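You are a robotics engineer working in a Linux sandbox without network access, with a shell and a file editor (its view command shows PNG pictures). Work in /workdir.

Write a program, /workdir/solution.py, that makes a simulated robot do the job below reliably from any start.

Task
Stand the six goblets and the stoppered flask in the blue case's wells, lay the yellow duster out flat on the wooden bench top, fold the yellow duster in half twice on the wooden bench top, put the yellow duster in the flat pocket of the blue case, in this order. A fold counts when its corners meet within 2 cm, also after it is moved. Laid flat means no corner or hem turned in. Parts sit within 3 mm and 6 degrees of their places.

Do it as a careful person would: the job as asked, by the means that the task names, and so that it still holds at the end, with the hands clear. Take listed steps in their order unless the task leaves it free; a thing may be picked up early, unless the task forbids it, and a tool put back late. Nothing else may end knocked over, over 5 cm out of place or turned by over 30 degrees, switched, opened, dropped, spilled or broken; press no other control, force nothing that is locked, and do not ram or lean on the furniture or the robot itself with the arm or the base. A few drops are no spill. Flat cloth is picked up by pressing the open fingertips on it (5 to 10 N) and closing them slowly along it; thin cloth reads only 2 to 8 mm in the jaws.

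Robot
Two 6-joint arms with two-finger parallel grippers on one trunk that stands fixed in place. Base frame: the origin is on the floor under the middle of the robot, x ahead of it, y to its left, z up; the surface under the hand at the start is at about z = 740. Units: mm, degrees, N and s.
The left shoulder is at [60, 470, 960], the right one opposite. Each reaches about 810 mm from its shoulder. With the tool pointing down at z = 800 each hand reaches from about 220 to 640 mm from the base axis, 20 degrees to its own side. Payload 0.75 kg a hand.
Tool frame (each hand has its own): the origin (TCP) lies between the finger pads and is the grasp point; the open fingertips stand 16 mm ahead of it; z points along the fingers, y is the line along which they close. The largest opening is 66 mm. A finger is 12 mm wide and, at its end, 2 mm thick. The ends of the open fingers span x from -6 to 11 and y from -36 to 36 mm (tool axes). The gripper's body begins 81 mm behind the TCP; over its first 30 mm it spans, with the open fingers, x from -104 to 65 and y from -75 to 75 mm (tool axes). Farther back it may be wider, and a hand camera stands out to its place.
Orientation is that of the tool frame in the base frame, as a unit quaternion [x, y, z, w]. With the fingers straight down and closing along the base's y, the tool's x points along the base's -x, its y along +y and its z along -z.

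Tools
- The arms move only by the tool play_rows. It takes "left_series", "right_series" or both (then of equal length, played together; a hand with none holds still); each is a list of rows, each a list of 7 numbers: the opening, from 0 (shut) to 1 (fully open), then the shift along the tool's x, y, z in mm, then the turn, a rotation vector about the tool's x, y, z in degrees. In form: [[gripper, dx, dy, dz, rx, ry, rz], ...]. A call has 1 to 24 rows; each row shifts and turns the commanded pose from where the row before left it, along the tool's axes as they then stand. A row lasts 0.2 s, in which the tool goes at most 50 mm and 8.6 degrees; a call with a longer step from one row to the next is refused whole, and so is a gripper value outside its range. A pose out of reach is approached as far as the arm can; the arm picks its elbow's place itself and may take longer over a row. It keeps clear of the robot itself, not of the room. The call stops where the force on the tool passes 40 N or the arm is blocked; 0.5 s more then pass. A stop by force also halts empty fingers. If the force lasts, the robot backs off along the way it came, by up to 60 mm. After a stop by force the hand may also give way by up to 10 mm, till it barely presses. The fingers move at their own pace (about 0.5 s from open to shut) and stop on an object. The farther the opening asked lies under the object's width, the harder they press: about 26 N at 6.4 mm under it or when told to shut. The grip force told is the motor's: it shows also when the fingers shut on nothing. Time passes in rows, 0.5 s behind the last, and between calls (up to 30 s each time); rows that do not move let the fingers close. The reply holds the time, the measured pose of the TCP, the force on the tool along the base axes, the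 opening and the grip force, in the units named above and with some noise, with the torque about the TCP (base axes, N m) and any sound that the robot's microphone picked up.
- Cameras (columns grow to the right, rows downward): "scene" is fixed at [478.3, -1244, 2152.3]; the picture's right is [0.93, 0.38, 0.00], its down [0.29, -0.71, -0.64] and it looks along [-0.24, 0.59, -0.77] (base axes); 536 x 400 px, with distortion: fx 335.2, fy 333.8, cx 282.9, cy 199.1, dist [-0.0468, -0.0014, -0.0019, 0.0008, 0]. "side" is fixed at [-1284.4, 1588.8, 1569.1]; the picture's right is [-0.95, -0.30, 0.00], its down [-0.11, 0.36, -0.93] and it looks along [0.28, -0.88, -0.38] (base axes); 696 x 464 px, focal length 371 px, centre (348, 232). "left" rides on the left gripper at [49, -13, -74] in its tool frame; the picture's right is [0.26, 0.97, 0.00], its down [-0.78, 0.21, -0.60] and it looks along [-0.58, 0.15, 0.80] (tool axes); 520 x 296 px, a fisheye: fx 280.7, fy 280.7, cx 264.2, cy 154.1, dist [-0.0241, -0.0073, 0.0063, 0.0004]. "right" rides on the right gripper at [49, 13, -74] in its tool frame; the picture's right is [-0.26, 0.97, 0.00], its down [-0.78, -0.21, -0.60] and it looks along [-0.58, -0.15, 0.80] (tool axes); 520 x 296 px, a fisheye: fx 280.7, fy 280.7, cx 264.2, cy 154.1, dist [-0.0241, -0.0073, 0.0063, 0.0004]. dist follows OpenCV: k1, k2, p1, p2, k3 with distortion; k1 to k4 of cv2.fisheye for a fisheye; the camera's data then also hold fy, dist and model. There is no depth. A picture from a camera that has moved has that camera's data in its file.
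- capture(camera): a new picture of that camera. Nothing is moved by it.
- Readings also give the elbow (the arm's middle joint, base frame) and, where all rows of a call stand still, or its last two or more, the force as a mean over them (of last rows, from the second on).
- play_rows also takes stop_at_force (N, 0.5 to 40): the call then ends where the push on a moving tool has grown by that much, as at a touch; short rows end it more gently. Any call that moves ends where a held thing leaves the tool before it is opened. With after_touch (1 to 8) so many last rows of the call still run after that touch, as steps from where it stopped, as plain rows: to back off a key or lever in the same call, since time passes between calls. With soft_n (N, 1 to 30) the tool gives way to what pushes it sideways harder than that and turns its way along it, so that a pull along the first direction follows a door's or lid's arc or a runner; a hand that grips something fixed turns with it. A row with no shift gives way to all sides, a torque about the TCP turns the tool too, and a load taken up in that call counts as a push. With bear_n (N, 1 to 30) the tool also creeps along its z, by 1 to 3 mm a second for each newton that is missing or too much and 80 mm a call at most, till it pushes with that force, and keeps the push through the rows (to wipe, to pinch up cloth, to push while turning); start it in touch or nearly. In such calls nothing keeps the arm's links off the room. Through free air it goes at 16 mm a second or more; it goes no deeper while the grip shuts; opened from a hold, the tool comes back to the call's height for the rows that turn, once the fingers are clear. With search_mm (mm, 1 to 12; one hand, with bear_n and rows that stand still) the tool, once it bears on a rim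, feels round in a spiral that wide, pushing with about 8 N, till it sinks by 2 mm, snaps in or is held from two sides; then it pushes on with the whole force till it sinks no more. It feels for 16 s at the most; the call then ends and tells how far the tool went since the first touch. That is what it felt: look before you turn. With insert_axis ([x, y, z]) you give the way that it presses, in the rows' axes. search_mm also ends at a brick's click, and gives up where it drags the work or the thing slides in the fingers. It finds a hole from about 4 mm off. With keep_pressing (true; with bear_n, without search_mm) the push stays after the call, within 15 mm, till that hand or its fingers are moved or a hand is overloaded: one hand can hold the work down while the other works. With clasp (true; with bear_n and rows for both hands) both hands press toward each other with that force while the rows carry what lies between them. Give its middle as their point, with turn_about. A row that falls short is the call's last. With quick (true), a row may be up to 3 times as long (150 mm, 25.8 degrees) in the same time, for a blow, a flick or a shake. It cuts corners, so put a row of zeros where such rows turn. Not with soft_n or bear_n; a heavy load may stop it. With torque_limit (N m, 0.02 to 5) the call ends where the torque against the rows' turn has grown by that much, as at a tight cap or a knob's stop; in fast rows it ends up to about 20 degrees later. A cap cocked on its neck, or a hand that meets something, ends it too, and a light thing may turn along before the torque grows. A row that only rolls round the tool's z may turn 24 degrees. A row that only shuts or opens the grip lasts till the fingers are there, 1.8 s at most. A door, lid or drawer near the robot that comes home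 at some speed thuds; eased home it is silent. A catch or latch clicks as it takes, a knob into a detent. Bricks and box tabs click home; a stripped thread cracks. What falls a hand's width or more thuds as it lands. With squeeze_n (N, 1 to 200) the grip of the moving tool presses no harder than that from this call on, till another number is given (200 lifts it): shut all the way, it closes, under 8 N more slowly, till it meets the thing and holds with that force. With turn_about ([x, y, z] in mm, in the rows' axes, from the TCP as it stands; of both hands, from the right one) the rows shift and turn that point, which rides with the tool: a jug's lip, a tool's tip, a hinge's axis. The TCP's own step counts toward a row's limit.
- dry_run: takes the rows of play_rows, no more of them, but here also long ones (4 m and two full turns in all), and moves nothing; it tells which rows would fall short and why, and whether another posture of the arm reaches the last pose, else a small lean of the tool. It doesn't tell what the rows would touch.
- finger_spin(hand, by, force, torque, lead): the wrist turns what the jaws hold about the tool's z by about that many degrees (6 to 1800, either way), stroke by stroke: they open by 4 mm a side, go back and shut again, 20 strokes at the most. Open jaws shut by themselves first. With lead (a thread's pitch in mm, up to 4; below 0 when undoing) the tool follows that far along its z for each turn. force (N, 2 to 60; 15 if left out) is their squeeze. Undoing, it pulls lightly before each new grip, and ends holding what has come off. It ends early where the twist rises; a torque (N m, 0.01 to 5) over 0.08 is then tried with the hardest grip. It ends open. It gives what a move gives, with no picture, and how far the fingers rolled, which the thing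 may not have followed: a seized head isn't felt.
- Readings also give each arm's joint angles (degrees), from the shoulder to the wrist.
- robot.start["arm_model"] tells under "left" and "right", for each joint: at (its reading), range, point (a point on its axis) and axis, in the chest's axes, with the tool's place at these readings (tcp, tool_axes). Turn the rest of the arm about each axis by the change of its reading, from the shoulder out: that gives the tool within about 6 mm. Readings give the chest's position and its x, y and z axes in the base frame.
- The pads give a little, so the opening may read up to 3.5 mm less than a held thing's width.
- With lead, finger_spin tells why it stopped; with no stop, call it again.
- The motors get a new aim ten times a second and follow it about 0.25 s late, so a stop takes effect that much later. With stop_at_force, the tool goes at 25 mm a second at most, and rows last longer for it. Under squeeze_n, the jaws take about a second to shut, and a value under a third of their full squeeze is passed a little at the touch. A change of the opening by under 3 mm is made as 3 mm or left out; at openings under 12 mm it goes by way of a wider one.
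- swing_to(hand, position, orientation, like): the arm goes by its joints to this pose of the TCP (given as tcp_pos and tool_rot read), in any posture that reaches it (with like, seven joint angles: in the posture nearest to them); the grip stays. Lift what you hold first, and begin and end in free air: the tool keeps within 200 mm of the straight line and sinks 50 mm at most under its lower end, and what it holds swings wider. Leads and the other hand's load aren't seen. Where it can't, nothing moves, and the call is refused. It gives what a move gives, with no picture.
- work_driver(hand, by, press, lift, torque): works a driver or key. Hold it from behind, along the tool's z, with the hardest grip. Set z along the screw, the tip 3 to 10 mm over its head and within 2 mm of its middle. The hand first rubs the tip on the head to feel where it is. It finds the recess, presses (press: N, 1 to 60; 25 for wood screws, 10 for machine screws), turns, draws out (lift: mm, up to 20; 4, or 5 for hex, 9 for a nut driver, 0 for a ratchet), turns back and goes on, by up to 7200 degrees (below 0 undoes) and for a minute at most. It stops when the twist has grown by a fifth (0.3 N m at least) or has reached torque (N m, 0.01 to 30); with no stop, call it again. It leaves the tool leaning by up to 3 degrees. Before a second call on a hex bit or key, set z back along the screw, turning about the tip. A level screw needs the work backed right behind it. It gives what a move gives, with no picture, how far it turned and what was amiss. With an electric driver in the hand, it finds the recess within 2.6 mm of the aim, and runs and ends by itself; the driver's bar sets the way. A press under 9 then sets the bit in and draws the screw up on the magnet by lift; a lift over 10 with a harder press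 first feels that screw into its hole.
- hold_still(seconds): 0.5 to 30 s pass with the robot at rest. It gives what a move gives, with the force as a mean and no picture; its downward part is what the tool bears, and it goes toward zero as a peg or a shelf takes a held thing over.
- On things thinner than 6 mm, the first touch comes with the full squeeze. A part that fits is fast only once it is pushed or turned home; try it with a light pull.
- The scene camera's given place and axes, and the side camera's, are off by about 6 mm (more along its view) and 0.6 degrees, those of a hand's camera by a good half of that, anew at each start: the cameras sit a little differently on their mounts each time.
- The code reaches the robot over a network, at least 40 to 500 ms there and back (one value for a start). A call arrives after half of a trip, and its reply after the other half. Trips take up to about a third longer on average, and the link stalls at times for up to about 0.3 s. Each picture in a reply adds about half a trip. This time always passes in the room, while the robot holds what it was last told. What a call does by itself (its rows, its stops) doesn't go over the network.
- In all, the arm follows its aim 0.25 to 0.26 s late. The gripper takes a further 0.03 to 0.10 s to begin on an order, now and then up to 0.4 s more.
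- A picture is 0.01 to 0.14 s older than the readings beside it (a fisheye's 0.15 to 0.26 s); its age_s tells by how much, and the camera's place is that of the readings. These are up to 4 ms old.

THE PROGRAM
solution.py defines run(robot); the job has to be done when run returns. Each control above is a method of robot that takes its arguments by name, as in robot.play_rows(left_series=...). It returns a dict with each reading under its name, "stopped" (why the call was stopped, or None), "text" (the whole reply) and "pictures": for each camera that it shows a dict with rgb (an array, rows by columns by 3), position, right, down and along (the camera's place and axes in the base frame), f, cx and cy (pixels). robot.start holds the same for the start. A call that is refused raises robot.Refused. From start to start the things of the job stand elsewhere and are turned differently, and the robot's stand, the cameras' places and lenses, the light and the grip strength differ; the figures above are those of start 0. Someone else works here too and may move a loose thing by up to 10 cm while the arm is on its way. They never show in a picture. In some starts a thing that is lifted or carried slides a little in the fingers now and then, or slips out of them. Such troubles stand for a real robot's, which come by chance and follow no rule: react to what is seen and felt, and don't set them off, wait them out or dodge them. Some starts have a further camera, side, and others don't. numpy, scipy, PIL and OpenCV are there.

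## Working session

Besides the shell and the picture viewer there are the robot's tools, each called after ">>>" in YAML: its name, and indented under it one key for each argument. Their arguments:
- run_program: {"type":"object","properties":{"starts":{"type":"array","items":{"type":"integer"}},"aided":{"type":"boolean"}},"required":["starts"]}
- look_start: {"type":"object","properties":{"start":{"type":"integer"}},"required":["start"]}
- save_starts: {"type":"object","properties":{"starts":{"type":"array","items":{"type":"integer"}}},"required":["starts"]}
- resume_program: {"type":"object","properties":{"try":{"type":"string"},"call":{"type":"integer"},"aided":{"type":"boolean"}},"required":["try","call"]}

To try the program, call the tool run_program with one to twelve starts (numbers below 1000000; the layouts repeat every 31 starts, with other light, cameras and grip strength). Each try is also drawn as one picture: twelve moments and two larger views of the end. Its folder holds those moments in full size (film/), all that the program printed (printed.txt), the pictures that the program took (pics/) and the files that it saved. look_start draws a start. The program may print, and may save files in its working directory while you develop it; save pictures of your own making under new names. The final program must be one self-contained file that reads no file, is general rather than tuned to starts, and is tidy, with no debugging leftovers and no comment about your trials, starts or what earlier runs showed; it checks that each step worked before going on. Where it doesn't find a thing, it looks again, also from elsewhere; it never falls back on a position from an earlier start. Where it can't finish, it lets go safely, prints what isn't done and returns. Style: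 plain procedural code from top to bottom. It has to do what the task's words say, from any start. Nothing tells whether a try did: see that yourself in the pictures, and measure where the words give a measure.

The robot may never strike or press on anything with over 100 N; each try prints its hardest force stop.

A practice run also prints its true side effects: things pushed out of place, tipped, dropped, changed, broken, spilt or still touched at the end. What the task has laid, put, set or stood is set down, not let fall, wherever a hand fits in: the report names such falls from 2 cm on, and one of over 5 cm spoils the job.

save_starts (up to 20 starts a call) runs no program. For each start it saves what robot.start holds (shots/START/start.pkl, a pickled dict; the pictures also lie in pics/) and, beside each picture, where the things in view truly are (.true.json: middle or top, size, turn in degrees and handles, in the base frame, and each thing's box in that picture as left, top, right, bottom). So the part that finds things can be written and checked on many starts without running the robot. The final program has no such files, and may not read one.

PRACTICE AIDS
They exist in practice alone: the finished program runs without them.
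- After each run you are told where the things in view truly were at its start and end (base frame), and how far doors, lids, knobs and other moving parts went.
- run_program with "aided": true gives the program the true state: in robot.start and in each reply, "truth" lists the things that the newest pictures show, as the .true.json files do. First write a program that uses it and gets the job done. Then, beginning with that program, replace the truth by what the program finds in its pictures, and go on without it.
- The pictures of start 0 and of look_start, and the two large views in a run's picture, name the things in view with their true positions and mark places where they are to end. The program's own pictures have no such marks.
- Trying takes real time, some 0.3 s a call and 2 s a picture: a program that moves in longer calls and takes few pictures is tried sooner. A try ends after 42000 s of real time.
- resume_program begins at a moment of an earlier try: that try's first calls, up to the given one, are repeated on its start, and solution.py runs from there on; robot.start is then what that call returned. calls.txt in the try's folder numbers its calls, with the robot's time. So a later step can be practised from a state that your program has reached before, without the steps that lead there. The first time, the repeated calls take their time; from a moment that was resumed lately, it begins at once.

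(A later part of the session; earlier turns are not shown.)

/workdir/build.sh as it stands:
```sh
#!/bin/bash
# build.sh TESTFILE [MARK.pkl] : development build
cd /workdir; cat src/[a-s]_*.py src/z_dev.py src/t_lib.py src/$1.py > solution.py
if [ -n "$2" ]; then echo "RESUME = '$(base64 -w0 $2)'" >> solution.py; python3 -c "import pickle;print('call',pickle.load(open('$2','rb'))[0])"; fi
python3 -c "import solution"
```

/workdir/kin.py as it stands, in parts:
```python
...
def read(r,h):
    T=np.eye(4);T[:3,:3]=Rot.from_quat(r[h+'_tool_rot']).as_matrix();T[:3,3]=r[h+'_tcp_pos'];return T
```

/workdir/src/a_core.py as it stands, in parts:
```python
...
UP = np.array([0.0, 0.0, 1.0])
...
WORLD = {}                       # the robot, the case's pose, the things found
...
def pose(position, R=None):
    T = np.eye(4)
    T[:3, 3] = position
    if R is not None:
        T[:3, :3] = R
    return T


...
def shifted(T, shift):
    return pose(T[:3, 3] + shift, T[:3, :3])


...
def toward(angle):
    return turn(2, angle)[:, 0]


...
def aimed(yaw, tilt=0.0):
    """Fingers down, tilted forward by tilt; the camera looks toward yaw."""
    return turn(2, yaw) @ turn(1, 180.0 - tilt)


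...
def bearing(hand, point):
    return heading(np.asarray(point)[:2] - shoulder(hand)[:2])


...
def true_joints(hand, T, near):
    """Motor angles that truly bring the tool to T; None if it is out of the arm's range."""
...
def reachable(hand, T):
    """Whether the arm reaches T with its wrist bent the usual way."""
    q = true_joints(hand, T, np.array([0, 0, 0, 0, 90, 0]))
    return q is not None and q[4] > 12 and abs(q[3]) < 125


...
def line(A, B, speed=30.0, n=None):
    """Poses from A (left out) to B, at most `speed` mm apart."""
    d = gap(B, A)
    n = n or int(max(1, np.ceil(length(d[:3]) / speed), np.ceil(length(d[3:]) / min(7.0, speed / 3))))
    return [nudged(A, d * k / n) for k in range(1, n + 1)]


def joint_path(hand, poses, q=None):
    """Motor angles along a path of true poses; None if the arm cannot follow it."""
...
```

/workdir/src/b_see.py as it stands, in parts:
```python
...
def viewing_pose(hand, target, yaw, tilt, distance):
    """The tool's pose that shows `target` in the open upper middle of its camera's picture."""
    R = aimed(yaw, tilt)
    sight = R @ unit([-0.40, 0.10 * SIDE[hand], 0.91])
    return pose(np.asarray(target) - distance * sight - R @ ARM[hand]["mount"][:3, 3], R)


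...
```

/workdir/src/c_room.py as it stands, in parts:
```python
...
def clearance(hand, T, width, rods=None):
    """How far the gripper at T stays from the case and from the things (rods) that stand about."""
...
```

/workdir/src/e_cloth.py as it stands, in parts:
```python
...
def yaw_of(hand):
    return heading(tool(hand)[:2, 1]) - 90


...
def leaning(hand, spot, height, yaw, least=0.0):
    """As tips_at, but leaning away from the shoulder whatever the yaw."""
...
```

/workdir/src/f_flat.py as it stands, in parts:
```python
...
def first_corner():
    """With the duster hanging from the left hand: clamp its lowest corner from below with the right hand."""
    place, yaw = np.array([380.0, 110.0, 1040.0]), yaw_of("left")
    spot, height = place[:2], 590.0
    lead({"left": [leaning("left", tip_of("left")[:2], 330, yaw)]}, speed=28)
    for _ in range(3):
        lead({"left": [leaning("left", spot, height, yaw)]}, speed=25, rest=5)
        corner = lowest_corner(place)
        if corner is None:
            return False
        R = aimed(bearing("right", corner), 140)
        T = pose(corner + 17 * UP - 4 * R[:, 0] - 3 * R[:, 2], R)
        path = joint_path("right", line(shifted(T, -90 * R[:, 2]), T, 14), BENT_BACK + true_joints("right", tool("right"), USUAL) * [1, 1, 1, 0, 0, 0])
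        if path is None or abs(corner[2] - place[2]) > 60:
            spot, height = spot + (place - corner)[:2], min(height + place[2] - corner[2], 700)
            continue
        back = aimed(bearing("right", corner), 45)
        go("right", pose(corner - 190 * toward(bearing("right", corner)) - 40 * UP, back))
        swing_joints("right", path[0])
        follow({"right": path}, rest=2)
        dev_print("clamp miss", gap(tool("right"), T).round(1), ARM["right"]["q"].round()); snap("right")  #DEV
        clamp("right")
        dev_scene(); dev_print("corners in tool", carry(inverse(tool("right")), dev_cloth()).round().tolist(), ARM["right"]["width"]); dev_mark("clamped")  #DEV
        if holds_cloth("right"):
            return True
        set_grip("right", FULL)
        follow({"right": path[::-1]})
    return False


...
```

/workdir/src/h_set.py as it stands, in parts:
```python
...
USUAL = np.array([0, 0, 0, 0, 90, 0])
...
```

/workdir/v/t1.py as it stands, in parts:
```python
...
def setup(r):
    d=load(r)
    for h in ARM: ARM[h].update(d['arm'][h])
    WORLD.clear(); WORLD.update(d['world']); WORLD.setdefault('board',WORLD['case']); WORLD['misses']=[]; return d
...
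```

```bash
cd /workdir && cat src/a_core.py && cat v/r4.py && cat src/t_lib.py src/z_dev.py
```

```text
import cv2
import numpy as np
from scipy.ndimage import gaussian_filter1d, maximum_filter1d
from scipy.optimize import least_squares
from scipy.spatial.transform import Rotation

# Lengths are in mm and angles in degrees. Heights count from the bench top = BENCH.
BENCH, BOARD, POCKET, INSERT, RIM = 740.0, 752.0, 756.0, 778.5, 782.0
BENCH_EDGE = 240.0               # x of the bench's near edge
SIDE = {"left": 1, "right": -1}
OTHER = {"left": "right", "right": "left"}
FULL = 66.0                      # largest opening
TIP = 16.0                       # fingertips ahead of the TCP
UP = np.array([0.0, 0.0, 1.0])

ARM = {"left": {}, "right": {}}  # what is known of each arm
WORLD = {}                       # the robot, the case's pose, the things found


class GiveUp(Exception):
    """The job cannot go on."""


# ---------------------------------------------------------------- poses

def turn(axis, angle):
    """Rotation about the x (0), y (1) or z (2) axis."""
    c, s = np.cos(np.radians(angle)), np.sin(np.radians(angle))
    i, j = (axis + 1) % 3, (axis + 2) % 3
    R = np.eye(3)
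    R[i, i], R[j, j], R[i, j], R[j, i] = c, c, -s, s
    return R


def spin(vector):
    return cv2.Rodrigues(np.radians(np.asarray(vector, float)))[0]


def spin_of(R):
    return Rotation.from_matrix(R).as_rotvec(degrees=True)


def pose(position, R=None):
    T = np.eye(4)
    T[:3, 3] = position
    if R is not None:
        T[:3, :3] = R
    return T


def inverse(T):
    return pose(-T[:3, :3].T @ T[:3, 3], T[:3, :3].T)


def carry(T, points):
    return np.asarray(points, float) @ T[:3, :3].T + T[:3, 3]


def shifted(T, shift):
    return pose(T[:3, 3] + shift, T[:3, :3])


def nudged(T, x):
    """T shifted by x[:3] and turned about its own origin by x[3:], in world axes."""
    return pose(T[:3, 3] + x[:3], spin(x[3:6]) @ T[:3, :3])


def gap(A, B):
    """The nudge that takes B to A."""
    return np.r_[A[:3, 3] - B[:3, 3], spin_of(A[:3, :3] @ B[:3, :3].T)]


def unit(v):
    v = np.asarray(v, float)
    return v / (np.linalg.norm(v, axis=-1, keepdims=True) + 1e-12)


def length(v):
    return float(np.linalg.norm(v))


def heading(v):
    return float(np.degrees(np.arctan2(v[1], v[0])))


def toward(angle):
    return turn(2, angle)[:, 0]


def wrapped(angle):
    return (angle + 180.0) % 360.0 - 180.0


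def aimed(yaw, tilt=0.0):
    """Fingers down, tilted forward by tilt; the camera looks toward yaw."""
    return turn(2, yaw) @ turn(1, 180.0 - tilt)


# ---------------------------------------------------------------- arm model

LINKS = np.array([[0, 0, 0], [60, 0, 299.85], [0, 0, 300], [0, 0, 0], [0, 0, 0], [0, 0, 199.8]])
JOINT_AXES = (2, 1, 1, 2, 1, 2)
JOINT_LOW = np.array([-170, -95, 32, -165, -98, -168])
JOINT_HIGH = np.array([170, 66, 172, 165, 121, 168])
STIFFNESS = np.array([50, 270, 250, 80, 45, 12])     # of the joints, N m per radian
# Unknown errors of an arm: base (6), joint zeros (6), sag (4), camera mount (6), and their spread.
ERROR_SPREAD = np.array([7, 7, 4, .5, .5, .5, 1.2, 1, 1, 2.5, 2.5, 2.5, .06, .15, .5, .5,
                         2, 2, 2, .35, .35, .35])


def shoulder(hand):
    return np.array([60.0, 470.0 * SIDE[hand], 960.0])


def bearing(hand, point):
    return heading(np.asarray(point)[:2] - shoulder(hand)[:2])


def chain(hand, q):
    """Tool pose, joint places and joint axes at joint angles q."""
    p, R, places, axes = shoulder(hand), np.eye(3), [], []
    for k, link, angle in zip(JOINT_AXES, LINKS, q):
        sign = -SIDE[hand] if k == 2 else 1
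        places.append(p)
        axes.append(sign * R[:, k])
        R = R @ turn(k, sign * angle)
        p = p + R @ link
    return pose(p, R), np.array(places), np.array(axes)


def joints_for(hand, T, near):
    """Joint angles for pose T, elbow up and nearest to `near`; None beyond the arm's length."""
    s = -SIDE[hand]
    w = T[:3, 3] - LINKS[5, 2] * T[:3, 2] - shoulder(hand)
    upper, fore, d = length(LINKS[1]), LINKS[2, 2], length(w)
    if not 60 < d < upper + fore:
        return None
    crank = np.degrees(np.arctan2(LINKS[1, 0], LINKS[1, 2]))
    bend = np.degrees(np.arccos((d * d - upper ** 2 - fore ** 2) / (2 * upper * fore)))
    rise = np.degrees(np.arccos((d * d + upper ** 2 - fore ** 2) / (2 * upper * d)))
    q1 = np.degrees(np.arctan2(np.hypot(w[0], w[1]), w[2])) - rise - crank
    q2 = bend + crank
    M = (turn(2, heading(w)) @ turn(1, q1 + q2)).T @ T[:3, :3]
    pitch = np.degrees(np.arccos(np.clip(M[2, 2], -1, 1)))
    a, c = heading(M[:2, 2]), heading([-M[2, 0], M[2, 1]])
    both = [np.array([s * heading(w), q1, q2, s * wrapped(a + f), p, s * wrapped(c + f)])
            for f, p in ((0, pitch), (180, -pitch))]
    return min(both, key=lambda q: abs(q[3] - near[3]) + abs(q[4] - near[4]))


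def gravity_load(hand, q):
    """Rough torque of the arm's own weight on each joint, N m."""
    T, places, axes = chain(hand, q)
    masses = (((places[1] + places[2]) / 2, 0.8, 2), ((places[2] + places[4]) / 2, 0.9, 4),
              (places[4] + 70 * T[:3, 2], 0.9, 6))
    load = np.zeros(6)
    for centre, kg, n in masses:
        arm = centre - places[:n]
        load[:n] += 0.00981 * kg * (axes[:n, 1] * arm[:, 0] - axes[:n, 0] * arm[:, 1])
    return load


def joint_errors(hand, q, errors):
    return errors[6:12] + np.r_[0, errors[12:16], 0] * gravity_load(hand, q)


def base_error(hand, errors):
    R = spin(errors[3:6])
    return pose(shoulder(hand) + errors[:3] - R @ shoulder(hand), R)


def true_tool(hand, q):
    errors = ARM[hand]["errors"]
    return base_error(hand, errors) @ chain(hand, q + joint_errors(hand, q, errors))[0]


def true_joints(hand, T, near):
    """Motor angles that truly bring the tool to T; None if it is out of the arm's range."""
    errors = ARM[hand]["errors"]
    real = joints_for(hand, inverse(base_error(hand, errors)) @ T, near)
    if real is None:
        return None
    q = real - joint_errors(hand, real - errors[6:12], errors)
    return q if np.all((q > JOINT_LOW) & (q < JOINT_HIGH)) else None


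def reachable(hand, T):
    """Whether the arm reaches T with its wrist bent the usual way."""
    q = true_joints(hand, T, np.array([0, 0, 0, 0, 90, 0]))
    return q is not None and q[4] > 12 and abs(q[3]) < 125


def raised(hand, T, height):
    """T lifted by `height`, and leaning away from the shoulder as far as the reach needs."""
    axis = toward(bearing(hand, T[:3, 3]) - 90)
    for lean in range(0, 90, 2):
        higher = nudged(T, np.r_[0, 0, height, lean * axis])
        if reachable(hand, higher):
            return higher
    return T


def mount(hand):
    """The camera's pose in the tool frame."""
    return nudged(ARM[hand]["mount"], ARM[hand]["errors"][16:])


def tool(hand):
    return true_tool(hand, ARM[hand]["q"])


def camera_model(hand, q):
    """The camera's pose at q, and how it changes with each of the arm's errors."""
    errors = ARM[hand]["errors"]
    B = base_error(hand, errors)
    T, places, axes = chain(hand, q + joint_errors(hand, q, errors))
    T, places, axes = B @ T, carry(B, places), axes @ B[:3, :3].T
    C = T @ mount(hand)
    J = np.zeros((6, 22))
    J[:3, :3] = np.eye(3)
    J[:, 3:6] = np.vstack([np.radians(np.cross(np.eye(3), C[:3, 3] - shoulder(hand))).T, np.eye(3)])
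    J[:, 6:12] = np.vstack([np.radians(np.cross(axes, C[:3, 3] - places)).T, axes.T])
    J[:, 12:16] = J[:, 7:11] * gravity_load(hand, q)[1:5]
    J[:3, 16:19] = J[3:, 19:] = T[:3, :3]
    return C, J


def fit_errors(hand):
    """Fit the arm's errors to all camera poses measured so far."""
    arm = ARM[hand]
    for _ in range(3 if len(arm["sightings"]) < 8 else 1):
        H, b = arm["prior"].copy(), arm["prior"] @ (arm["prior_mean"] - arm["errors"])
        for q, seen, weight in arm["sightings"]:
            C, J = camera_model(hand, q)
            miss = gap(seen, C)
            trust = 1.0 if len(arm["sightings"]) < 6 else 1 / (1 + miss @ weight @ miss / 30)
            H += trust * J.T @ weight @ J
            b += trust * J.T @ weight @ miss
        arm["doubt"] = np.linalg.inv(H)
        arm["errors"] = arm["errors"] + arm["doubt"] @ b


# ---------------------------------------------------------------- moving

def read_pose(reply, hand):
    return pose(reply[hand + "_tcp_pos"], Rotation.from_quat(reply[hand + "_tool_rot"]).as_matrix())


def take_readings(reply):
    for hand, arm in ARM.items():
        told = np.array(reply[hand + "_joint angles"])[[0, 1, 3, 4, 5, 6]]
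        q = joints_for(hand, read_pose(reply, hand), told)
        arm["q"] = q if q is not None and np.abs(q - told).max() < 1.0 else told
        arm["width"] = reply[hand + "_grip_width"]
        arm["torque"] = np.array(reply[hand + "_torque"])  #DEV
        arm["force"] = np.array(reply.get(hand + "_mean force", reply[hand + "_contact_force"]))
    return reply


def wake_up(robot):
    WORLD.clear()
    WORLD.update({"robot": robot, "misses": [], "seated": [], "in vain": []})
    take_readings(robot.start)
    for hand, arm in ARM.items():
        s = SIDE[hand]
        arm.update(errors=np.zeros(22), prior_mean=np.zeros(22), prior=np.diag(ERROR_SPREAD ** -2.0),
                   doubt=np.diag(ERROR_SPREAD ** 2), sightings=[], grip=FULL, anchored=False,
                   command=read_pose(robot.start, hand),
                   lag=np.array([[0.15, -0.02, -0.15, 0.15, 0.15, 0.15],
                                 [-0.15, -0.22, -1.0, -0.15, -0.15, -0.15]]))
        arm["mount"] = inverse(arm["command"]) @ told_camera(robot.start["pictures"][hand])


def lag_scale(hand, q):
    """The shoulder's friction grows with its load."""
    return np.array([1, max(gravity_load(hand, q)[1], 2.0), 1, 1, 1, 1])


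def rows_between(A, B, grip):
    step = inverse(A) @ B
    rotation = spin_of(step[:3, :3])
    n = int(max(1, np.ceil(length(step[:3, 3]) / 49), np.ceil(length(rotation) / 8.5)))
    part = spin(rotation / n)
    shifts = [np.linalg.matrix_power(part.T, k) @ step[:3, 3] / n for k in range(n)]
    return [[grip / FULL, *map(float, s), *map(float, rotation / n)] for s in shifts]


def still_rows(hand, n):
    return [[ARM[hand]["grip"] / FULL, 0, 0, 0, 0, 0, 0] for _ in range(n)]


def line(A, B, speed=30.0, n=None):
    """Poses from A (left out) to B, at most `speed` mm apart."""
    d = gap(B, A)
    n = n or int(max(1, np.ceil(length(d[:3]) / speed), np.ceil(length(d[3:]) / min(7.0, speed / 3))))
    return [nudged(A, d * k / n) for k in range(1, n + 1)]


def joint_path(hand, poses, q=None):
    """Motor angles along a path of true poses; None if the arm cannot follow it."""
    q, path = ARM[hand]["q"] if q is None else q, []
    for T in poses:
        new = true_joints(hand, T, q)
        if new is None or np.abs(new - q).max() > 60:
            return None
        q = new
        path.append(q)
    return path


def commands_for(hand, path):
    """Commanded poses that lead the joints along a path, each ahead by its friction."""
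    arm = ARM[hand]
    at = arm["q"].copy()
    aim = joints_for(hand, arm["command"], at)
    aim = at.copy() if aim is None else aim
    commands, travel = [], np.zeros(6)
    for q in path:
        step = q - at
        moves = np.abs(step) > 0.06
        lag = np.where(step > 0, arm["lag"][0], arm["lag"][1]) * lag_scale(hand, q)
        aim = np.where(moves, q + lag, aim)
        travel = np.where(moves, np.where(step * travel > 0, travel, 0) + step, travel)
        at = np.where(moves, q, at)
        commands.append(chain(hand, aim)[0])
    return commands, aim, travel


def play(series, **options):
    """Play rows for one or both hands. Returns the reason if they were cut short."""
    count = len(next(iter(series.values())))
    for first in range(0, count, 24):
        parts = {hand + "_series": rows[first:first + 24] for hand, rows in series.items()}
        reply = take_readings(WORLD["robot"].play_rows(**parts, **options))
        why = reply["stopped"] or ("out of reach" if "out of reach" in reply["text"] else None)
        if why or "bear_n" in options:
            for hand in series:
                ARM[hand].update(command=chain(hand, ARM[hand]["q"])[0], anchored=False)
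        if why:
            dev_print("stopped:", why)  #DEV
            return why
    return None


def follow(paths, rest=0, grips=None, **options):
    """Lead one or both hands along paths of motor angles of equal length."""
    plans = {hand: commands_for(hand, path) for hand, path in paths.items()}
    series = {hand: [] for hand in paths}
    for k in range(len(next(iter(paths.values())))):
        for hand in paths if grips is not None else ():
            ARM[hand]["grip"] = float(grips[k])
        steps = {hand: rows_between(ARM[hand]["command"], plans[hand][0][k], ARM[hand]["grip"])
                 for hand in paths}
        most = max(len(rows) for rows in steps.values())
        for hand, rows in steps.items():
            series[hand] += rows + still_rows(hand, most - len(rows))
            ARM[hand]["command"] = plans[hand][0][k]
    why = play({hand: rows + still_rows(hand, rest) for hand, rows in series.items()}, **options)
    for hand, (_, aim, travel) in plans.items():
        arm = ARM[hand]
        if arm["anchored"] and not options:
            seen = (aim - arm["q"]) / lag_scale(hand, arm["q"])
            for k, moved in enumerate((travel > 1.5, travel < -1.5)):
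                arm["lag"][k] += 0.2 * moved * np.clip(seen - arm["lag"][k], -0.3, 0.3)
    return why


def trace(hand, poses, **options):
    path = joint_path(hand, poses)
    if path is None:
        raise GiveUp("a move of the %s hand is out of its reach" % hand)
    return follow({hand: path}, **options)


def move(hand, T, speed=30.0, grip=None, **options):
    """Move the tool in a straight line to the true pose T."""
    if grip is not None:
        ARM[hand]["grip"] = float(grip)
    return trace(hand, line(tool(hand), T, speed), **options)


def anchor(hand):
    """In free air: make the commanded pose known again after a call that changed it."""
    arm = ARM[hand]
    if arm["anchored"]:
        return
    T = chain(hand, arm["q"] + arm["lag"].mean(0) * lag_scale(hand, arm["q"]))[0]
    q = arm["q"]
    try:
        take_readings(WORLD["robot"].swing_to(
            hand=hand, position=T[:3, 3].tolist(), orientation=Rotation.from_matrix(T[:3, :3]).as_quat().tolist(),
            like=[float(a) for a in (q[0], q[1], 0, q[2], q[3], q[4], q[5])]))
    except WORLD["robot"].Refused as refusal:
        dev_print("anchor refused", refusal)  #DEV
        return
    arm.update(command=T, anchored=True)


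def joint_line(hand, goal, q=None):
    q = ARM[hand]["q"] if q is None else q
    n = int(max(1, np.ceil(np.max(np.abs(goal - q) / [4, 4, 5, 7, 7, 7]))))
    return [q + (goal - q) * k / n for k in range(1, n + 1)]


def go(hand, T, grip=None, **options):
    """Move through free air to T: straight if the arm can, else by its joints."""
    anchor(hand)
    if grip is not None:
        ARM[hand]["grip"] = float(grip)
    goal = true_joints(hand, T, np.array([0, 0, 0, 0, 90, 0]))
    if goal is None:
        raise GiveUp("a pose of the %s hand is out of its reach" % hand)
    path = joint_path(hand, line(tool(hand), T, 38.0))
    if path is None or np.abs(path[-1] - goal).max() > 1:
        path = joint_line(hand, goal)
    return follow({hand: path}, **options)


def set_grip(hand, width, **options):
    ARM[hand]["grip"] = float(width)
    return play({hand: still_rows(hand, 2)}, **options)
from t1 import *
d=setup('045_start5'); WORLD['rods']=[]
place=np.array([380.,110,1040])
for sw in (38,0,-38):
    print([t for t in range(54,20,-3) if reachable('right',viewing_pose('right',place,bearing('right',place)+sw,t,280))][:1])
for h in (330,500,590,650,700):
    T=leaning('left',place[:2],h,10); print(h,None if T is None else (round(np.degrees(np.arccos(-T[2,2]))),true_joints('left',T,USUAL).round()))
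for dz in (-55,0,55):
  for dy in (-50,0,50):
    c=place+(0,dy,dz); R=aimed(bearing('right',c),140); T=pose(c+17*UP-4*R[:,0]-3*R[:,2],R)
    p=joint_path('right',line(shifted(T,-90*R[:,2]),T,14),np.array([60,20,80,0,-40,0]))
    B=pose(c-190*toward(bearing('right',c))-40*UP,aimed(bearing('right',c),45))
    print(dz,dy,p and (p[0].round(),p[-1].round()), round(clearance('right',shifted(T,-90*R[:,2]),66)), reachable('right',B), true_joints('right',B,USUAL).round())


def dev_begin(robot):
    if not dev_resume(robot):
        wake_up(robot)
        park("left"); calibrate("right"); park("right"); calibrate("left")
        anchor("left"); dev_mark("cal")


def show_corner(c):
    return "%s q%.2f" % (c["tip"].round(), cornerness(c))




def swing(hand, T, near=None, **options):
    q = true_joints(hand, T, ARM[hand]["q"] if near is None else near)
    if q is None:
        raise GiveUp("swing out of reach")
    why = follow({hand: joint_line(hand, q)}, rest=2, **options)
    dev_print("swing", hand, q.round(), ARM[hand]["q"].round(), "miss", gap(tool(hand), T).round(1))


def truth_now(tag):
    dev_scene(); dev_report(tag)
    return dev_cloth()


# ---------------------------------------------------------------- development harness
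import pickle, time, traceback
DEV = dict(views=[], calls=[], lines=[], n=0)
RESUME = None
np.set_printoptions(linewidth=200, suppress=True, precision=1)


class Spy:
    def __init__(self, robot):
        self._r, self.start, self.Refused = robot, robot.start, robot.Refused
        DEV["truth"] = robot.start.get("truth"); DEV["clock"] = robot.start.get("clock")

    def __getattr__(self, name):
        def call(**k):
            DEV["n"] += 1
            r = getattr(self._r, name)(**k)
            DEV["truth"] = r.get("truth")
            for t in dev_truth("blue presentation case"): WORLD.setdefault("true_case", np.r_[t["centre"][:2], 0])
            DEV["clock"] = r.get("clock", DEV.get("clock"))
            DEV["calls"].append((DEV["n"], name, {a: b for a, b in k.items() if "series" not in a}, r["text"], r.get("truth")))
            return r
        return call


def dev_print(*a):
    DEV["lines"].append("[%d %.0fs] " % (DEV["n"], DEV.get("clock") or 0) + " ".join(str(x) for x in a))


def dev_view(view):
    view["id"] = len(DEV["views"]); view["call"] = DEV["n"]; view["truth"] = DEV.get("truth")
    view["tools"] = {h: tool(h) for h in ARM}; view["mount"] = mount(view["hand"]); view["case"] = WORLD.get("case")
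    DEV["views"].append(view)


def dev_truth(name):
    return [t for t in DEV.get("truth") or [] if t["name"] == name]


def dev_map():
    """truth frame -> program frame"""
    return WORLD["board"] @ pose(-WORLD["true_case"])


def dev_cloth():
    t = dev_truth("yellow duster")
    if not t:
        dev_scene(); t = dev_truth("yellow duster")
    if not t:
        return None
    return carry(dev_map(), t[0]["own_corners"])


def dev_report(tag):
    t = dev_truth("yellow duster")
    if t:
        c = dev_cloth()
        dev_print(tag, "open", t[0]["lies_open"], "top", t[0]["top_z"], "corners", c.round().tolist(),
                  "sides", [round(length(c[i] - c[(i + 1) % 4])) for i in range(4)], {k: v for k, v in t[0].items() if k not in ("name", "centre", "corners", "top_z", "own_corners", "lies_open", "box")})


def dev_mark(name):
    dev_print("MARK", name, "call", DEV["n"])
    pickle.dump((DEV["n"], ARM, {k: v for k, v in WORLD.items() if k not in ("robot", "views")}), open("mark_%s.pkl" % name, "wb"))


def dev_resume(robot):
    if not RESUME:
        return False
    import base64
    DEV["n"], arm, world = pickle.loads(base64.b64decode(RESUME))
    for h in ARM: ARM[h].update(arm[h])
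    WORLD.update(world); WORLD["robot"] = robot; WORLD.setdefault("board", WORLD["case"]); WORLD.setdefault("misses", []); WORLD.setdefault("seated", []); WORLD.setdefault("in vain", [])
    if "left_tcp_pos" in robot.start: take_readings(robot.start)
    return True


def dev_scene():
    WORLD["robot"].capture(camera="scene")


def dev_save():
    for v in DEV["views"]:
        for k in [k for k, x in v.items() if k != "rgb" and isinstance(x, np.ndarray) and x.size > 20000]:
            del v[k]
    pickle.dump(dict(views=DEV["views"], calls=DEV["calls"], arm=ARM, world={k: v for k, v in WORLD.items() if k != "robot"},
                     extra=DEV.get("extra"), shown=DEV.get("shown")), open("log.pkl", "wb"))
    open("log.txt", "w").write("\n".join(DEV["lines"]) + "\n")


def run(robot):
    t = time.time()
    try:
        main(Spy(robot))
    except Exception:
        dev_print(" | ".join(l.strip() for l in traceback.format_exc().splitlines() if "File" in l or ":" in l[:25])[-330:]); print(traceback.format_exc()[-80:])
    dev_print("real time", round(time.time() - t))
    dev_save()


def dev_draw(shape, flat, views, truth=None, centre=None):
    c = np.rint(centre if centre is not None else (shape["middle"] if shape else np.array([450, 250])))
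    G = level_grid(c[0] - 200, c[0] + 200, c[1] - 200, c[1] + 200, BENCH + 1, 1.0)[::-1, ::-1]
    im = np.zeros((400, 400, 3), np.float32); done = np.zeros((400, 400), bool)
    for v in views:
        v.setdefault("image", v["rgb"].astype(np.float32))
        px = project(v, G); ok = sample((~ARM[v["hand"]]["fingers"]).astype(np.float32), px) > 0.99
        im[ok & ~done] = sample(v["image"], px)[ok & ~done]; done |= ok
    im = im.astype(np.uint8).copy()
    P = lambda p: (int(round(c[1] + 199 - p[1])), int(round(c[0] + 199 - p[0])))
    if shape:
        for p, d in zip(shape["outline"][::3], shape["doubtful"][::3]): cv2.circle(im, P(p), 0, (255, 0, 0) if d else (0, 0, 255), -1)
        for k in shape["corners"]:
            cv2.line(im, P(k["at"]), P(k["at"] + 20 * k["inward"]), (255, 0, 255), 1)
            cv2.putText(im, "%d %.1f %.1f %d/%d" % (k["angle"], k["blunt"], k["rough"], *k["runs"]), (min(max(P(k["at"])[0] - 50, 0), 280), P(k["at"] - 14 * k["inward"])[1] + 4), 0, 0.36, (0, 0, 0), 1, cv2.LINE_AA)
    if truth is not None:
        for i, p in enumerate(truth):
            cv2.circle(im, P(p), 4, (0, 160, 0) if p[2] < 745 else (255, 0, 0), 1); cv2.putText(im, str(i), (P(p)[0] + 4, P(p)[1] - 4), 0, 0.4, (0, 110, 0), 1)
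    return im


def dev_shape(shape, flat, tag="map", centre=None):
    views = [v for v in DEV["views"][DEV.get("mapped", 0):] if not v.get("board") and v["width"] > 60 and v["T"][2, 3] > 950][-5:] if tag == "map" else DEV["views"][-1:]
    DEV["mapped"] = len(DEV["views"])
    t = dev_truth("yellow duster")
    v = DEV["views"][-1]; v["tag"] = tag; v["group"] = [w["id"] for w in views]
    DEV.setdefault("shown", {})[v["id"]] = dev_draw(shape, flat, views, dev_cloth() if t and "true_case" in WORLD else None, centre)
    dev_print(tag, "view", v["id"], "n", len(views), "area", shape and shape["area"], "open", t and t[0]["lies_open"])


def dev_press(T, aim):
    arm = ARM["right"]
    dev_print("press", gap(tool("right"), T).round(1), "F", arm["force"], arm["width"])
```

```bash
cd /workdir; cat src/c_room.py; cat v/t1.py
```

```text
# ---------------------------------------------------------------- keeping clear

FINGERTIP = np.array([4.0, 0.0, TIP])
PLATE = (-250, -610, 770), (178, 610, 845)       # what the arms stand on, with the room that they keep from it


def box_shell(low, high, step=9.0):
    axes = [np.linspace(a, b, int(np.ceil((b - a) / step)) + 1) for a, b in zip(low, high)]
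    grid = np.stack(np.meshgrid(*axes, indexing="ij"), -1).reshape(-1, 3)
    return grid[np.any((grid == low) | (grid == high), axis=1)]


def gripper_body(hand):
    """Points on the rail, the camera, the bracket opposite it and the wrist, in the tool frame."""
    camera_y = -13 * SIDE[hand]
    return np.vstack([box_shell((-36, -76, -100), (26, 76, -76), 12),
                      box_shell((20, camera_y - 13, -98), (65, camera_y + 13, -73)),
                      box_shell((-110, -24, -140), (-36, 24, -92), 13),
                      box_shell((-38, -22, -225), (20, 22, -100), 22)])


BODY = {hand: gripper_body(hand) for hand in SIDE}


def finger_points(width):
    """Points on both fingers at an opening, in the tool frame."""
    points = []
    for back in (0, 4, 8, 13, 19, 26, 34, 43, 53, 64, 76, 90):
        for x in np.linspace(max(-0.44 * back, -31), min(8 + 0.25 * back, 27), 3 if back < 15 else 5):
            for y in (0.06 * back, min(2 + 0.38 * back, 27)):
                points += [(x, s * (width / 2 + y), TIP - back) for s in (-1, 1)]
    return np.array(points)


def box_distance(points, low, high):
    out = np.maximum(np.subtract(low, points), np.subtract(points, high))
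    return np.linalg.norm(np.maximum(out, 0), axis=-1) + np.minimum(out.max(-1), 0)


def rod_distance(points, a, b, radius):
    """Distance from a cylinder with the axis from a to b."""
    axis, offset = unit(np.subtract(b, a)), points - np.asarray(a)
    along = offset @ axis
    out = np.stack([np.linalg.norm(offset - along[:, None] * axis, axis=1) - radius,
                    np.maximum(-along, along - length(np.subtract(b, a)))], 1)
    return np.linalg.norm(np.maximum(out, 0), axis=1) + np.minimum(out.max(1), 0)


def case_distance(points):
    """Distance from the case's walls and insert, from the board and from the room behind it where the leaflet leans."""
    p, b = (carry(inverse(WORLD[frame]), points) for frame in ("case", "board"))
    boxes = [((-155, -100, 700), (155, 100, POCKET)), ((30, -100, 700), (155, 100, INSERT)),
             ((-155, -100, 700), (-151, 100, RIM)), ((151, -100, 700), (155, 100, RIM)),
             ((-155, -100, 700), (155, -96, RIM)), ((-155, 96, 700), (155, 100, RIM))]
    board = box_distance(b, (-165, -293, 700), (165, 107, BOARD))
    leaflet = np.maximum(200 + 0.45 * (b[:, 2] - BENCH) - b[:, 0], np.abs(b[:, 1] + 93) - 225)
    return np.min([box_distance(p, low, high) for low, high in boxes] + [board, leaflet], axis=0)


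def clearance(hand, T, width, rods=None):
    """How far the gripper at T stays from the case and from the things (rods) that stand about."""
    body = carry(T, BODY[hand])
    points = np.vstack([carry(T, finger_points(width)), body])
    low = points[points[:, 2] < 960]
    room = body[:, 2].min() - BENCH
    if len(low):
        room = min([room, case_distance(low).min(), box_distance(low, *PLATE).min()]
                   + [rod_distance(low, *rod).min() for rod in (WORLD.get("rods", []) if rods is None else rods)])
    return float(room)
from prof import *
import solution as S, glob
def setup(r):
    d=load(r)
    for h in ARM: ARM[h].update(d['arm'][h])
    WORLD.clear(); WORLD.update(d['world']); WORLD.setdefault('board',WORLD['case']); WORLD['misses']=[]; return d
def draw(v,things,s=1):
    im=cv2.resize(v['rgb'][:,:,::-1],None,fx=s,fy=s,interpolation=cv2.INTER_CUBIC).copy()
    for t in things:
        _,at,n,g=edges_in_view(v,t['kind'],t['T'])
        for p,k in zip(at,g): cv2.circle(im,tuple(np.rint((p+.5)*s-.5).astype(int)),0 if s<2 else 1,(255,0,0) if k else (255,255,0),-1)
    return im
KIND={'small goblet':'goblet','engraved flask':'flask','flask stopper':'stopper'}
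if __name__=="__main__":
  for r in sorted(glob.glob('/workdir/runs/031*')):
    r=r.split('/')[-1]; d=setup(r); V=[v for v in d['views'] if v.get('tag')=='survey']
    DEV['lines'].clear(); t0=time.time()
    th=find_standing(V); dt=time.time()-t0
    out=[]
    for t in d['extra']:
        if t.get('late') and not t['tilt'] and 'stop' not in t['name']:
            c=[x for x in th if x['kind']==KIND[t['name']] and length((x['T'][:3,3]-t['centre'])[:2])<10]
            out.append("%s %.2f"%((c[0]['T'][:2,3]-t['centre'][:2]).round(1),c[0]['share']) if c else 'MISS')
    print(r,len(th),'%.1fs'%dt,out); print('    rejected',sorted([float(l.split()[-1]) for l in DEV['lines'] if float(l.split()[-1])<=.36])[::-1][:6])
```

```bash
cd /workdir && python - <<'E'
import re
p='src/f_flat.py'; s=open(p).read()
s=s.replace("place, yaw = np.array([380.0, 110.0, 1040.0]), yaw_of(\"left\")","place, yaw = np.array([380.0, 140.0, 1100.0]), yaw_of(\"left\")")
s=s.replace("spot, height = place[:2], 590.0","spot, height = place[:2], 640.0")
s=s.replace("R = aimed(bearing(\"right\", corner), 140)","R = aimed(bearing(\"right\", corner), 134)")
s=s.replace("-90 * R[:, 2]), T, 14)","-75 * R[:, 2]), T, 14)")
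open(p,'w').write(s)
E
./build.sh t_s1 && cat > v/r4.py <<'E'
from t1 import *
d=setup('045_start5'); WORLD['rods']=[]
place=np.array([380.,140,1100])
for sw in (38,0,-38):
    print([t for t in range(54,20,-3) if reachable('right',viewing_pose('right',place,bearing('right',place)+sw,t,280))][:1])
for h in (330,500,590,650,700):
    T=leaning('left',place[:2],h,10); print(h,None if T is None else (round(np.degrees(np.arccos(-T[2,2]))),true_joints('left',T,USUAL).round()))
for dz in (-55,0,55):
  for dy in (-50,0,50):
    c=place+(0,dy,dz); R=aimed(bearing('right',c),134); T=pose(c+17*UP-4*R[:,0]-3*R[:,2],R)
    p=joint_path('right',line(shifted(T,-75*R[:,2]),T,14),np.array([60,20,80,0,-40,0]))
    B=pose(c-190*toward(bearing('right',c))-40*UP,aimed(bearing('right',c),45))
    print(dz,dy,p and (p[0].round(),p[-1].round()), round(clearance('right',shifted(T,-90*R[:,2]),66)), reachable('right',B), true_joints('right',B,USUAL).round())
E
cd v && python r4.py
```

```text
[54]
[54]
[54]
330 (0, array([ 44.,  23.,  52.,   3., 105.,  55.]))
500 (30, array([43., 12., 39.,  4., 99., 55.]))
590 (50, array([43.,  6., 37.,  5., 87., 55.]))
650 (64, array([42.,  3., 37.,  6., 77., 55.]))
700 (76, array([42.,  1., 37.,  6., 66., 55.]))
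-55 -50 (array([ 60.,  48.,  93.,  -1., -96.,   3.]), array([ 60.,  48.,  81.,  -1., -84.,   3.])) 48 True [ 61.  -4. 117.  -2.  22.   5.]
-55 0 (array([ 62.,  54.,  80.,  -1., -88.,   3.]), array([ 62.,  56.,  65.,  -1., -75.,   3.])) 48 True [ 63.   3. 108.  -2.  23.   5.]
-55 50 None 48 True [64. 11. 97. -2. 26.  5.]
0 -50 (array([ 60.,  40.,  95.,  -1., -90.,   3.]), array([ 60.,  42.,  81.,  -1., -77.,   3.])) 85 True [ 61.  -8. 110.  -2.  32.   5.]
0 0 (array([ 62.,  47.,  82.,  -1., -83.,   3.]), array([ 62.,  50.,  65.,  -1., -69.,   3.])) 91 True [ 63.   1. 101.  -1.  34.   5.]
0 50 (array([ 64.,  55.,  65.,  -1., -74.,   3.]), array([ 64.,  62.,  41.,  -1., -58.,   3.])) 96 True [64.  9. 90. -1. 36.  4.]
55 -50 (array([ 60.,  33.,  95.,  -1., -83.,   3.]), array([ 60.,  36.,  80.,  -1., -70.,   3.])) 121 True [ 61.  -9. 101.  -1.  43.   5.]
55 0 (array([ 62.,  40.,  81.,  -1., -76.,   3.]), array([ 62.,  45.,  63.,  -1., -63.,   3.])) 125 True [63. -1. 91. -1. 44.  4.]
55 50 (array([ 64.,  49.,  65.,  -1., -68.,   3.]), array([ 64.,  58.,  38.,  -1., -51.,   3.])) 129 True [64.  8. 80. -1. 46.  4.]
```

>>> run_program:
  starts: [5,0]
  aided: true

```text
start 5: the program ran to its end; ended at 107 s after 64 calls; force stops 0; side effects: duster is still touched; picture: runs/046_start5/film.png
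truly, at the start (base frame, mm): small goblet middle [320.0, -175.0, 782.0], turned -90.0 degrees; small goblet middle [544.0, -304.0, 782.0], turned 91.0 degrees; small goblet middle [402.0, -183.0, 782.0], turned 148.0 degrees; small goblet middle [356.0, -273.0, 782.0], turned -117.0 degrees; small goblet middle [473.0, -201.0, 782.0], turned 78.0 degrees; small goblet middle [460.0, -260.0, 782.0], turned -90.0 degrees; engraved flask middle [555.0, -175.0, 805.0], turned -90.0 degrees; flask stopper middle [523.0, -251.0, 771.0], turned -90.0 degrees; yellow duster middle [470.0, 350.0, 756.0], its own corners [[368.0, 333.0, 741.0], [398.0, 370.0, 766.0], [571.0, 409.0, 741.0], [481.0, 261.0, 741.0]], 28% lying open; wooden bench top top [630.0, 110.0, 740.0], turned 90.0 degrees; flat pocket of the blue case top [385.0, -17.0, 756.0], turned 90.0 degrees; goblet set board middle [445.0, -110.0, 753.0], turned -90.0 degrees; blue presentation case middle [445.0, -17.0, 767.0], turned -90.0 degrees
truly, at the end (base frame, mm): small goblet middle [320.0, -175.0, 782.0], turned -90.0 degrees; small goblet middle [544.0, -304.0, 782.0], turned 91.0 degrees; small goblet middle [402.0, -183.0, 782.0], turned 148.0 degrees; small goblet middle [356.0, -273.0, 782.0], turned -117.0 degrees; small goblet middle [473.0, -201.0, 782.0], turned 78.0 degrees; small goblet middle [460.0, -260.0, 782.0], turned -90.0 degrees; engraved flask middle [555.0, -175.0, 805.0], turned -90.0 degrees; flask stopper middle [523.0, -251.0, 771.0], turned -90.0 degrees; yellow duster middle [414.0, 269.0, 765.0], its own corners [[392.0, 113.0, 864.0], [313.0, 300.0, 741.0], [515.0, 341.0, 741.0], [328.0, 256.0, 741.0]], 36% lying open; wooden bench top top [630.0, 110.0, 740.0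], turned 90.0 degrees; flat pocket of the blue case top [385.0, -17.0, 756.0], turned 90.0 degrees; blue presentation case middle [445.0, -17.0, 767.0], turned -90.0 degrees; goblet set board middle [445.0, -110.0, 753.0], turned -90.0 degrees; goblet set leaflet middle [754.0, -103.0, 873.0], turned -89.0 degrees

start 0: the program ran to its end; ended at 107 s after 61 calls; force stops 0; side effects: duster is still touched; picture: runs/046_start0/film.png
truly, at the start (base frame, mm): small goblet middle [298.0, -294.0, 782.0], turned -166.0 degrees; small goblet middle [320.0, -360.0, 782.0], turned -90.0 degrees; small goblet middle [403.0, -401.0, 782.0], turned -44.0 degrees; small goblet middle [371.0, -333.0, 782.0], turned 104.0 degrees; small goblet middle [476.0, -309.0, 782.0], turned 21.0 degrees; small goblet middle [460.0, -360.0, 782.0], turned -90.0 degrees; engraved flask middle [555.0, -275.0, 805.0], turned -90.0 degrees; flask stopper middle [586.0, -402.0, 771.0], turned -147.0 degrees; yellow duster middle [487.0, 283.0, 756.0], its own corners [[417.0, 275.0, 741.0], [419.0, 335.0, 764.0], [610.0, 336.0, 741.0], [460.0, 209.0, 745.0]], 25% lying open; wooden bench top top [630.0, 10.0, 740.0], turned 90.0 degrees; flat pocket of the blue case top [384.0, -117.0, 756.0], turned 90.0 degrees; goblet set board middle [445.0, -210.0, 753.0], turned -90.0 degrees; blue presentation case middle [445.0, -117.0, 767.0], turned -90.0 degrees; goblet set leaflet middle [797.0, -202.0, 873.0], turned -97.0 degrees
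truly, at the end (base frame, mm): small goblet middle [298.0, -294.0, 782.0], turned -166.0 degrees; small goblet middle [320.0, -360.0, 782.0], turned -90.0 degrees; small goblet middle [403.0, -401.0, 782.0], turned -44.0 degrees; small goblet middle [371.0, -333.0, 782.0], turned 104.0 degrees; small goblet middle [476.0, -309.0, 782.0], turned 21.0 degrees; small goblet middle [460.0, -360.0, 782.0], turned -90.0 degrees; engraved flask middle [555.0, -275.0, 805.0], turned -90.0 degrees; yellow duster middle [419.0, 139.0, 761.0], its own corners [[401.0, 23.0, 876.0], [282.0, 161.0, 741.0], [536.0, 232.0, 741.0], [338.0, 175.0, 741.0]], 39% lying open; wooden bench top top [630.0, 10.0, 740.0], turned 90.0 degrees; flat pocket of the blue case top [384.0, -117.0, 756.0], turned 90.0 degrees; blue presentation case middle [445.0, -117.0, 767.0], turned -90.0 degrees; goblet set board middle [445.0, -210.0, 753.0], turned -90.0 degrees
```

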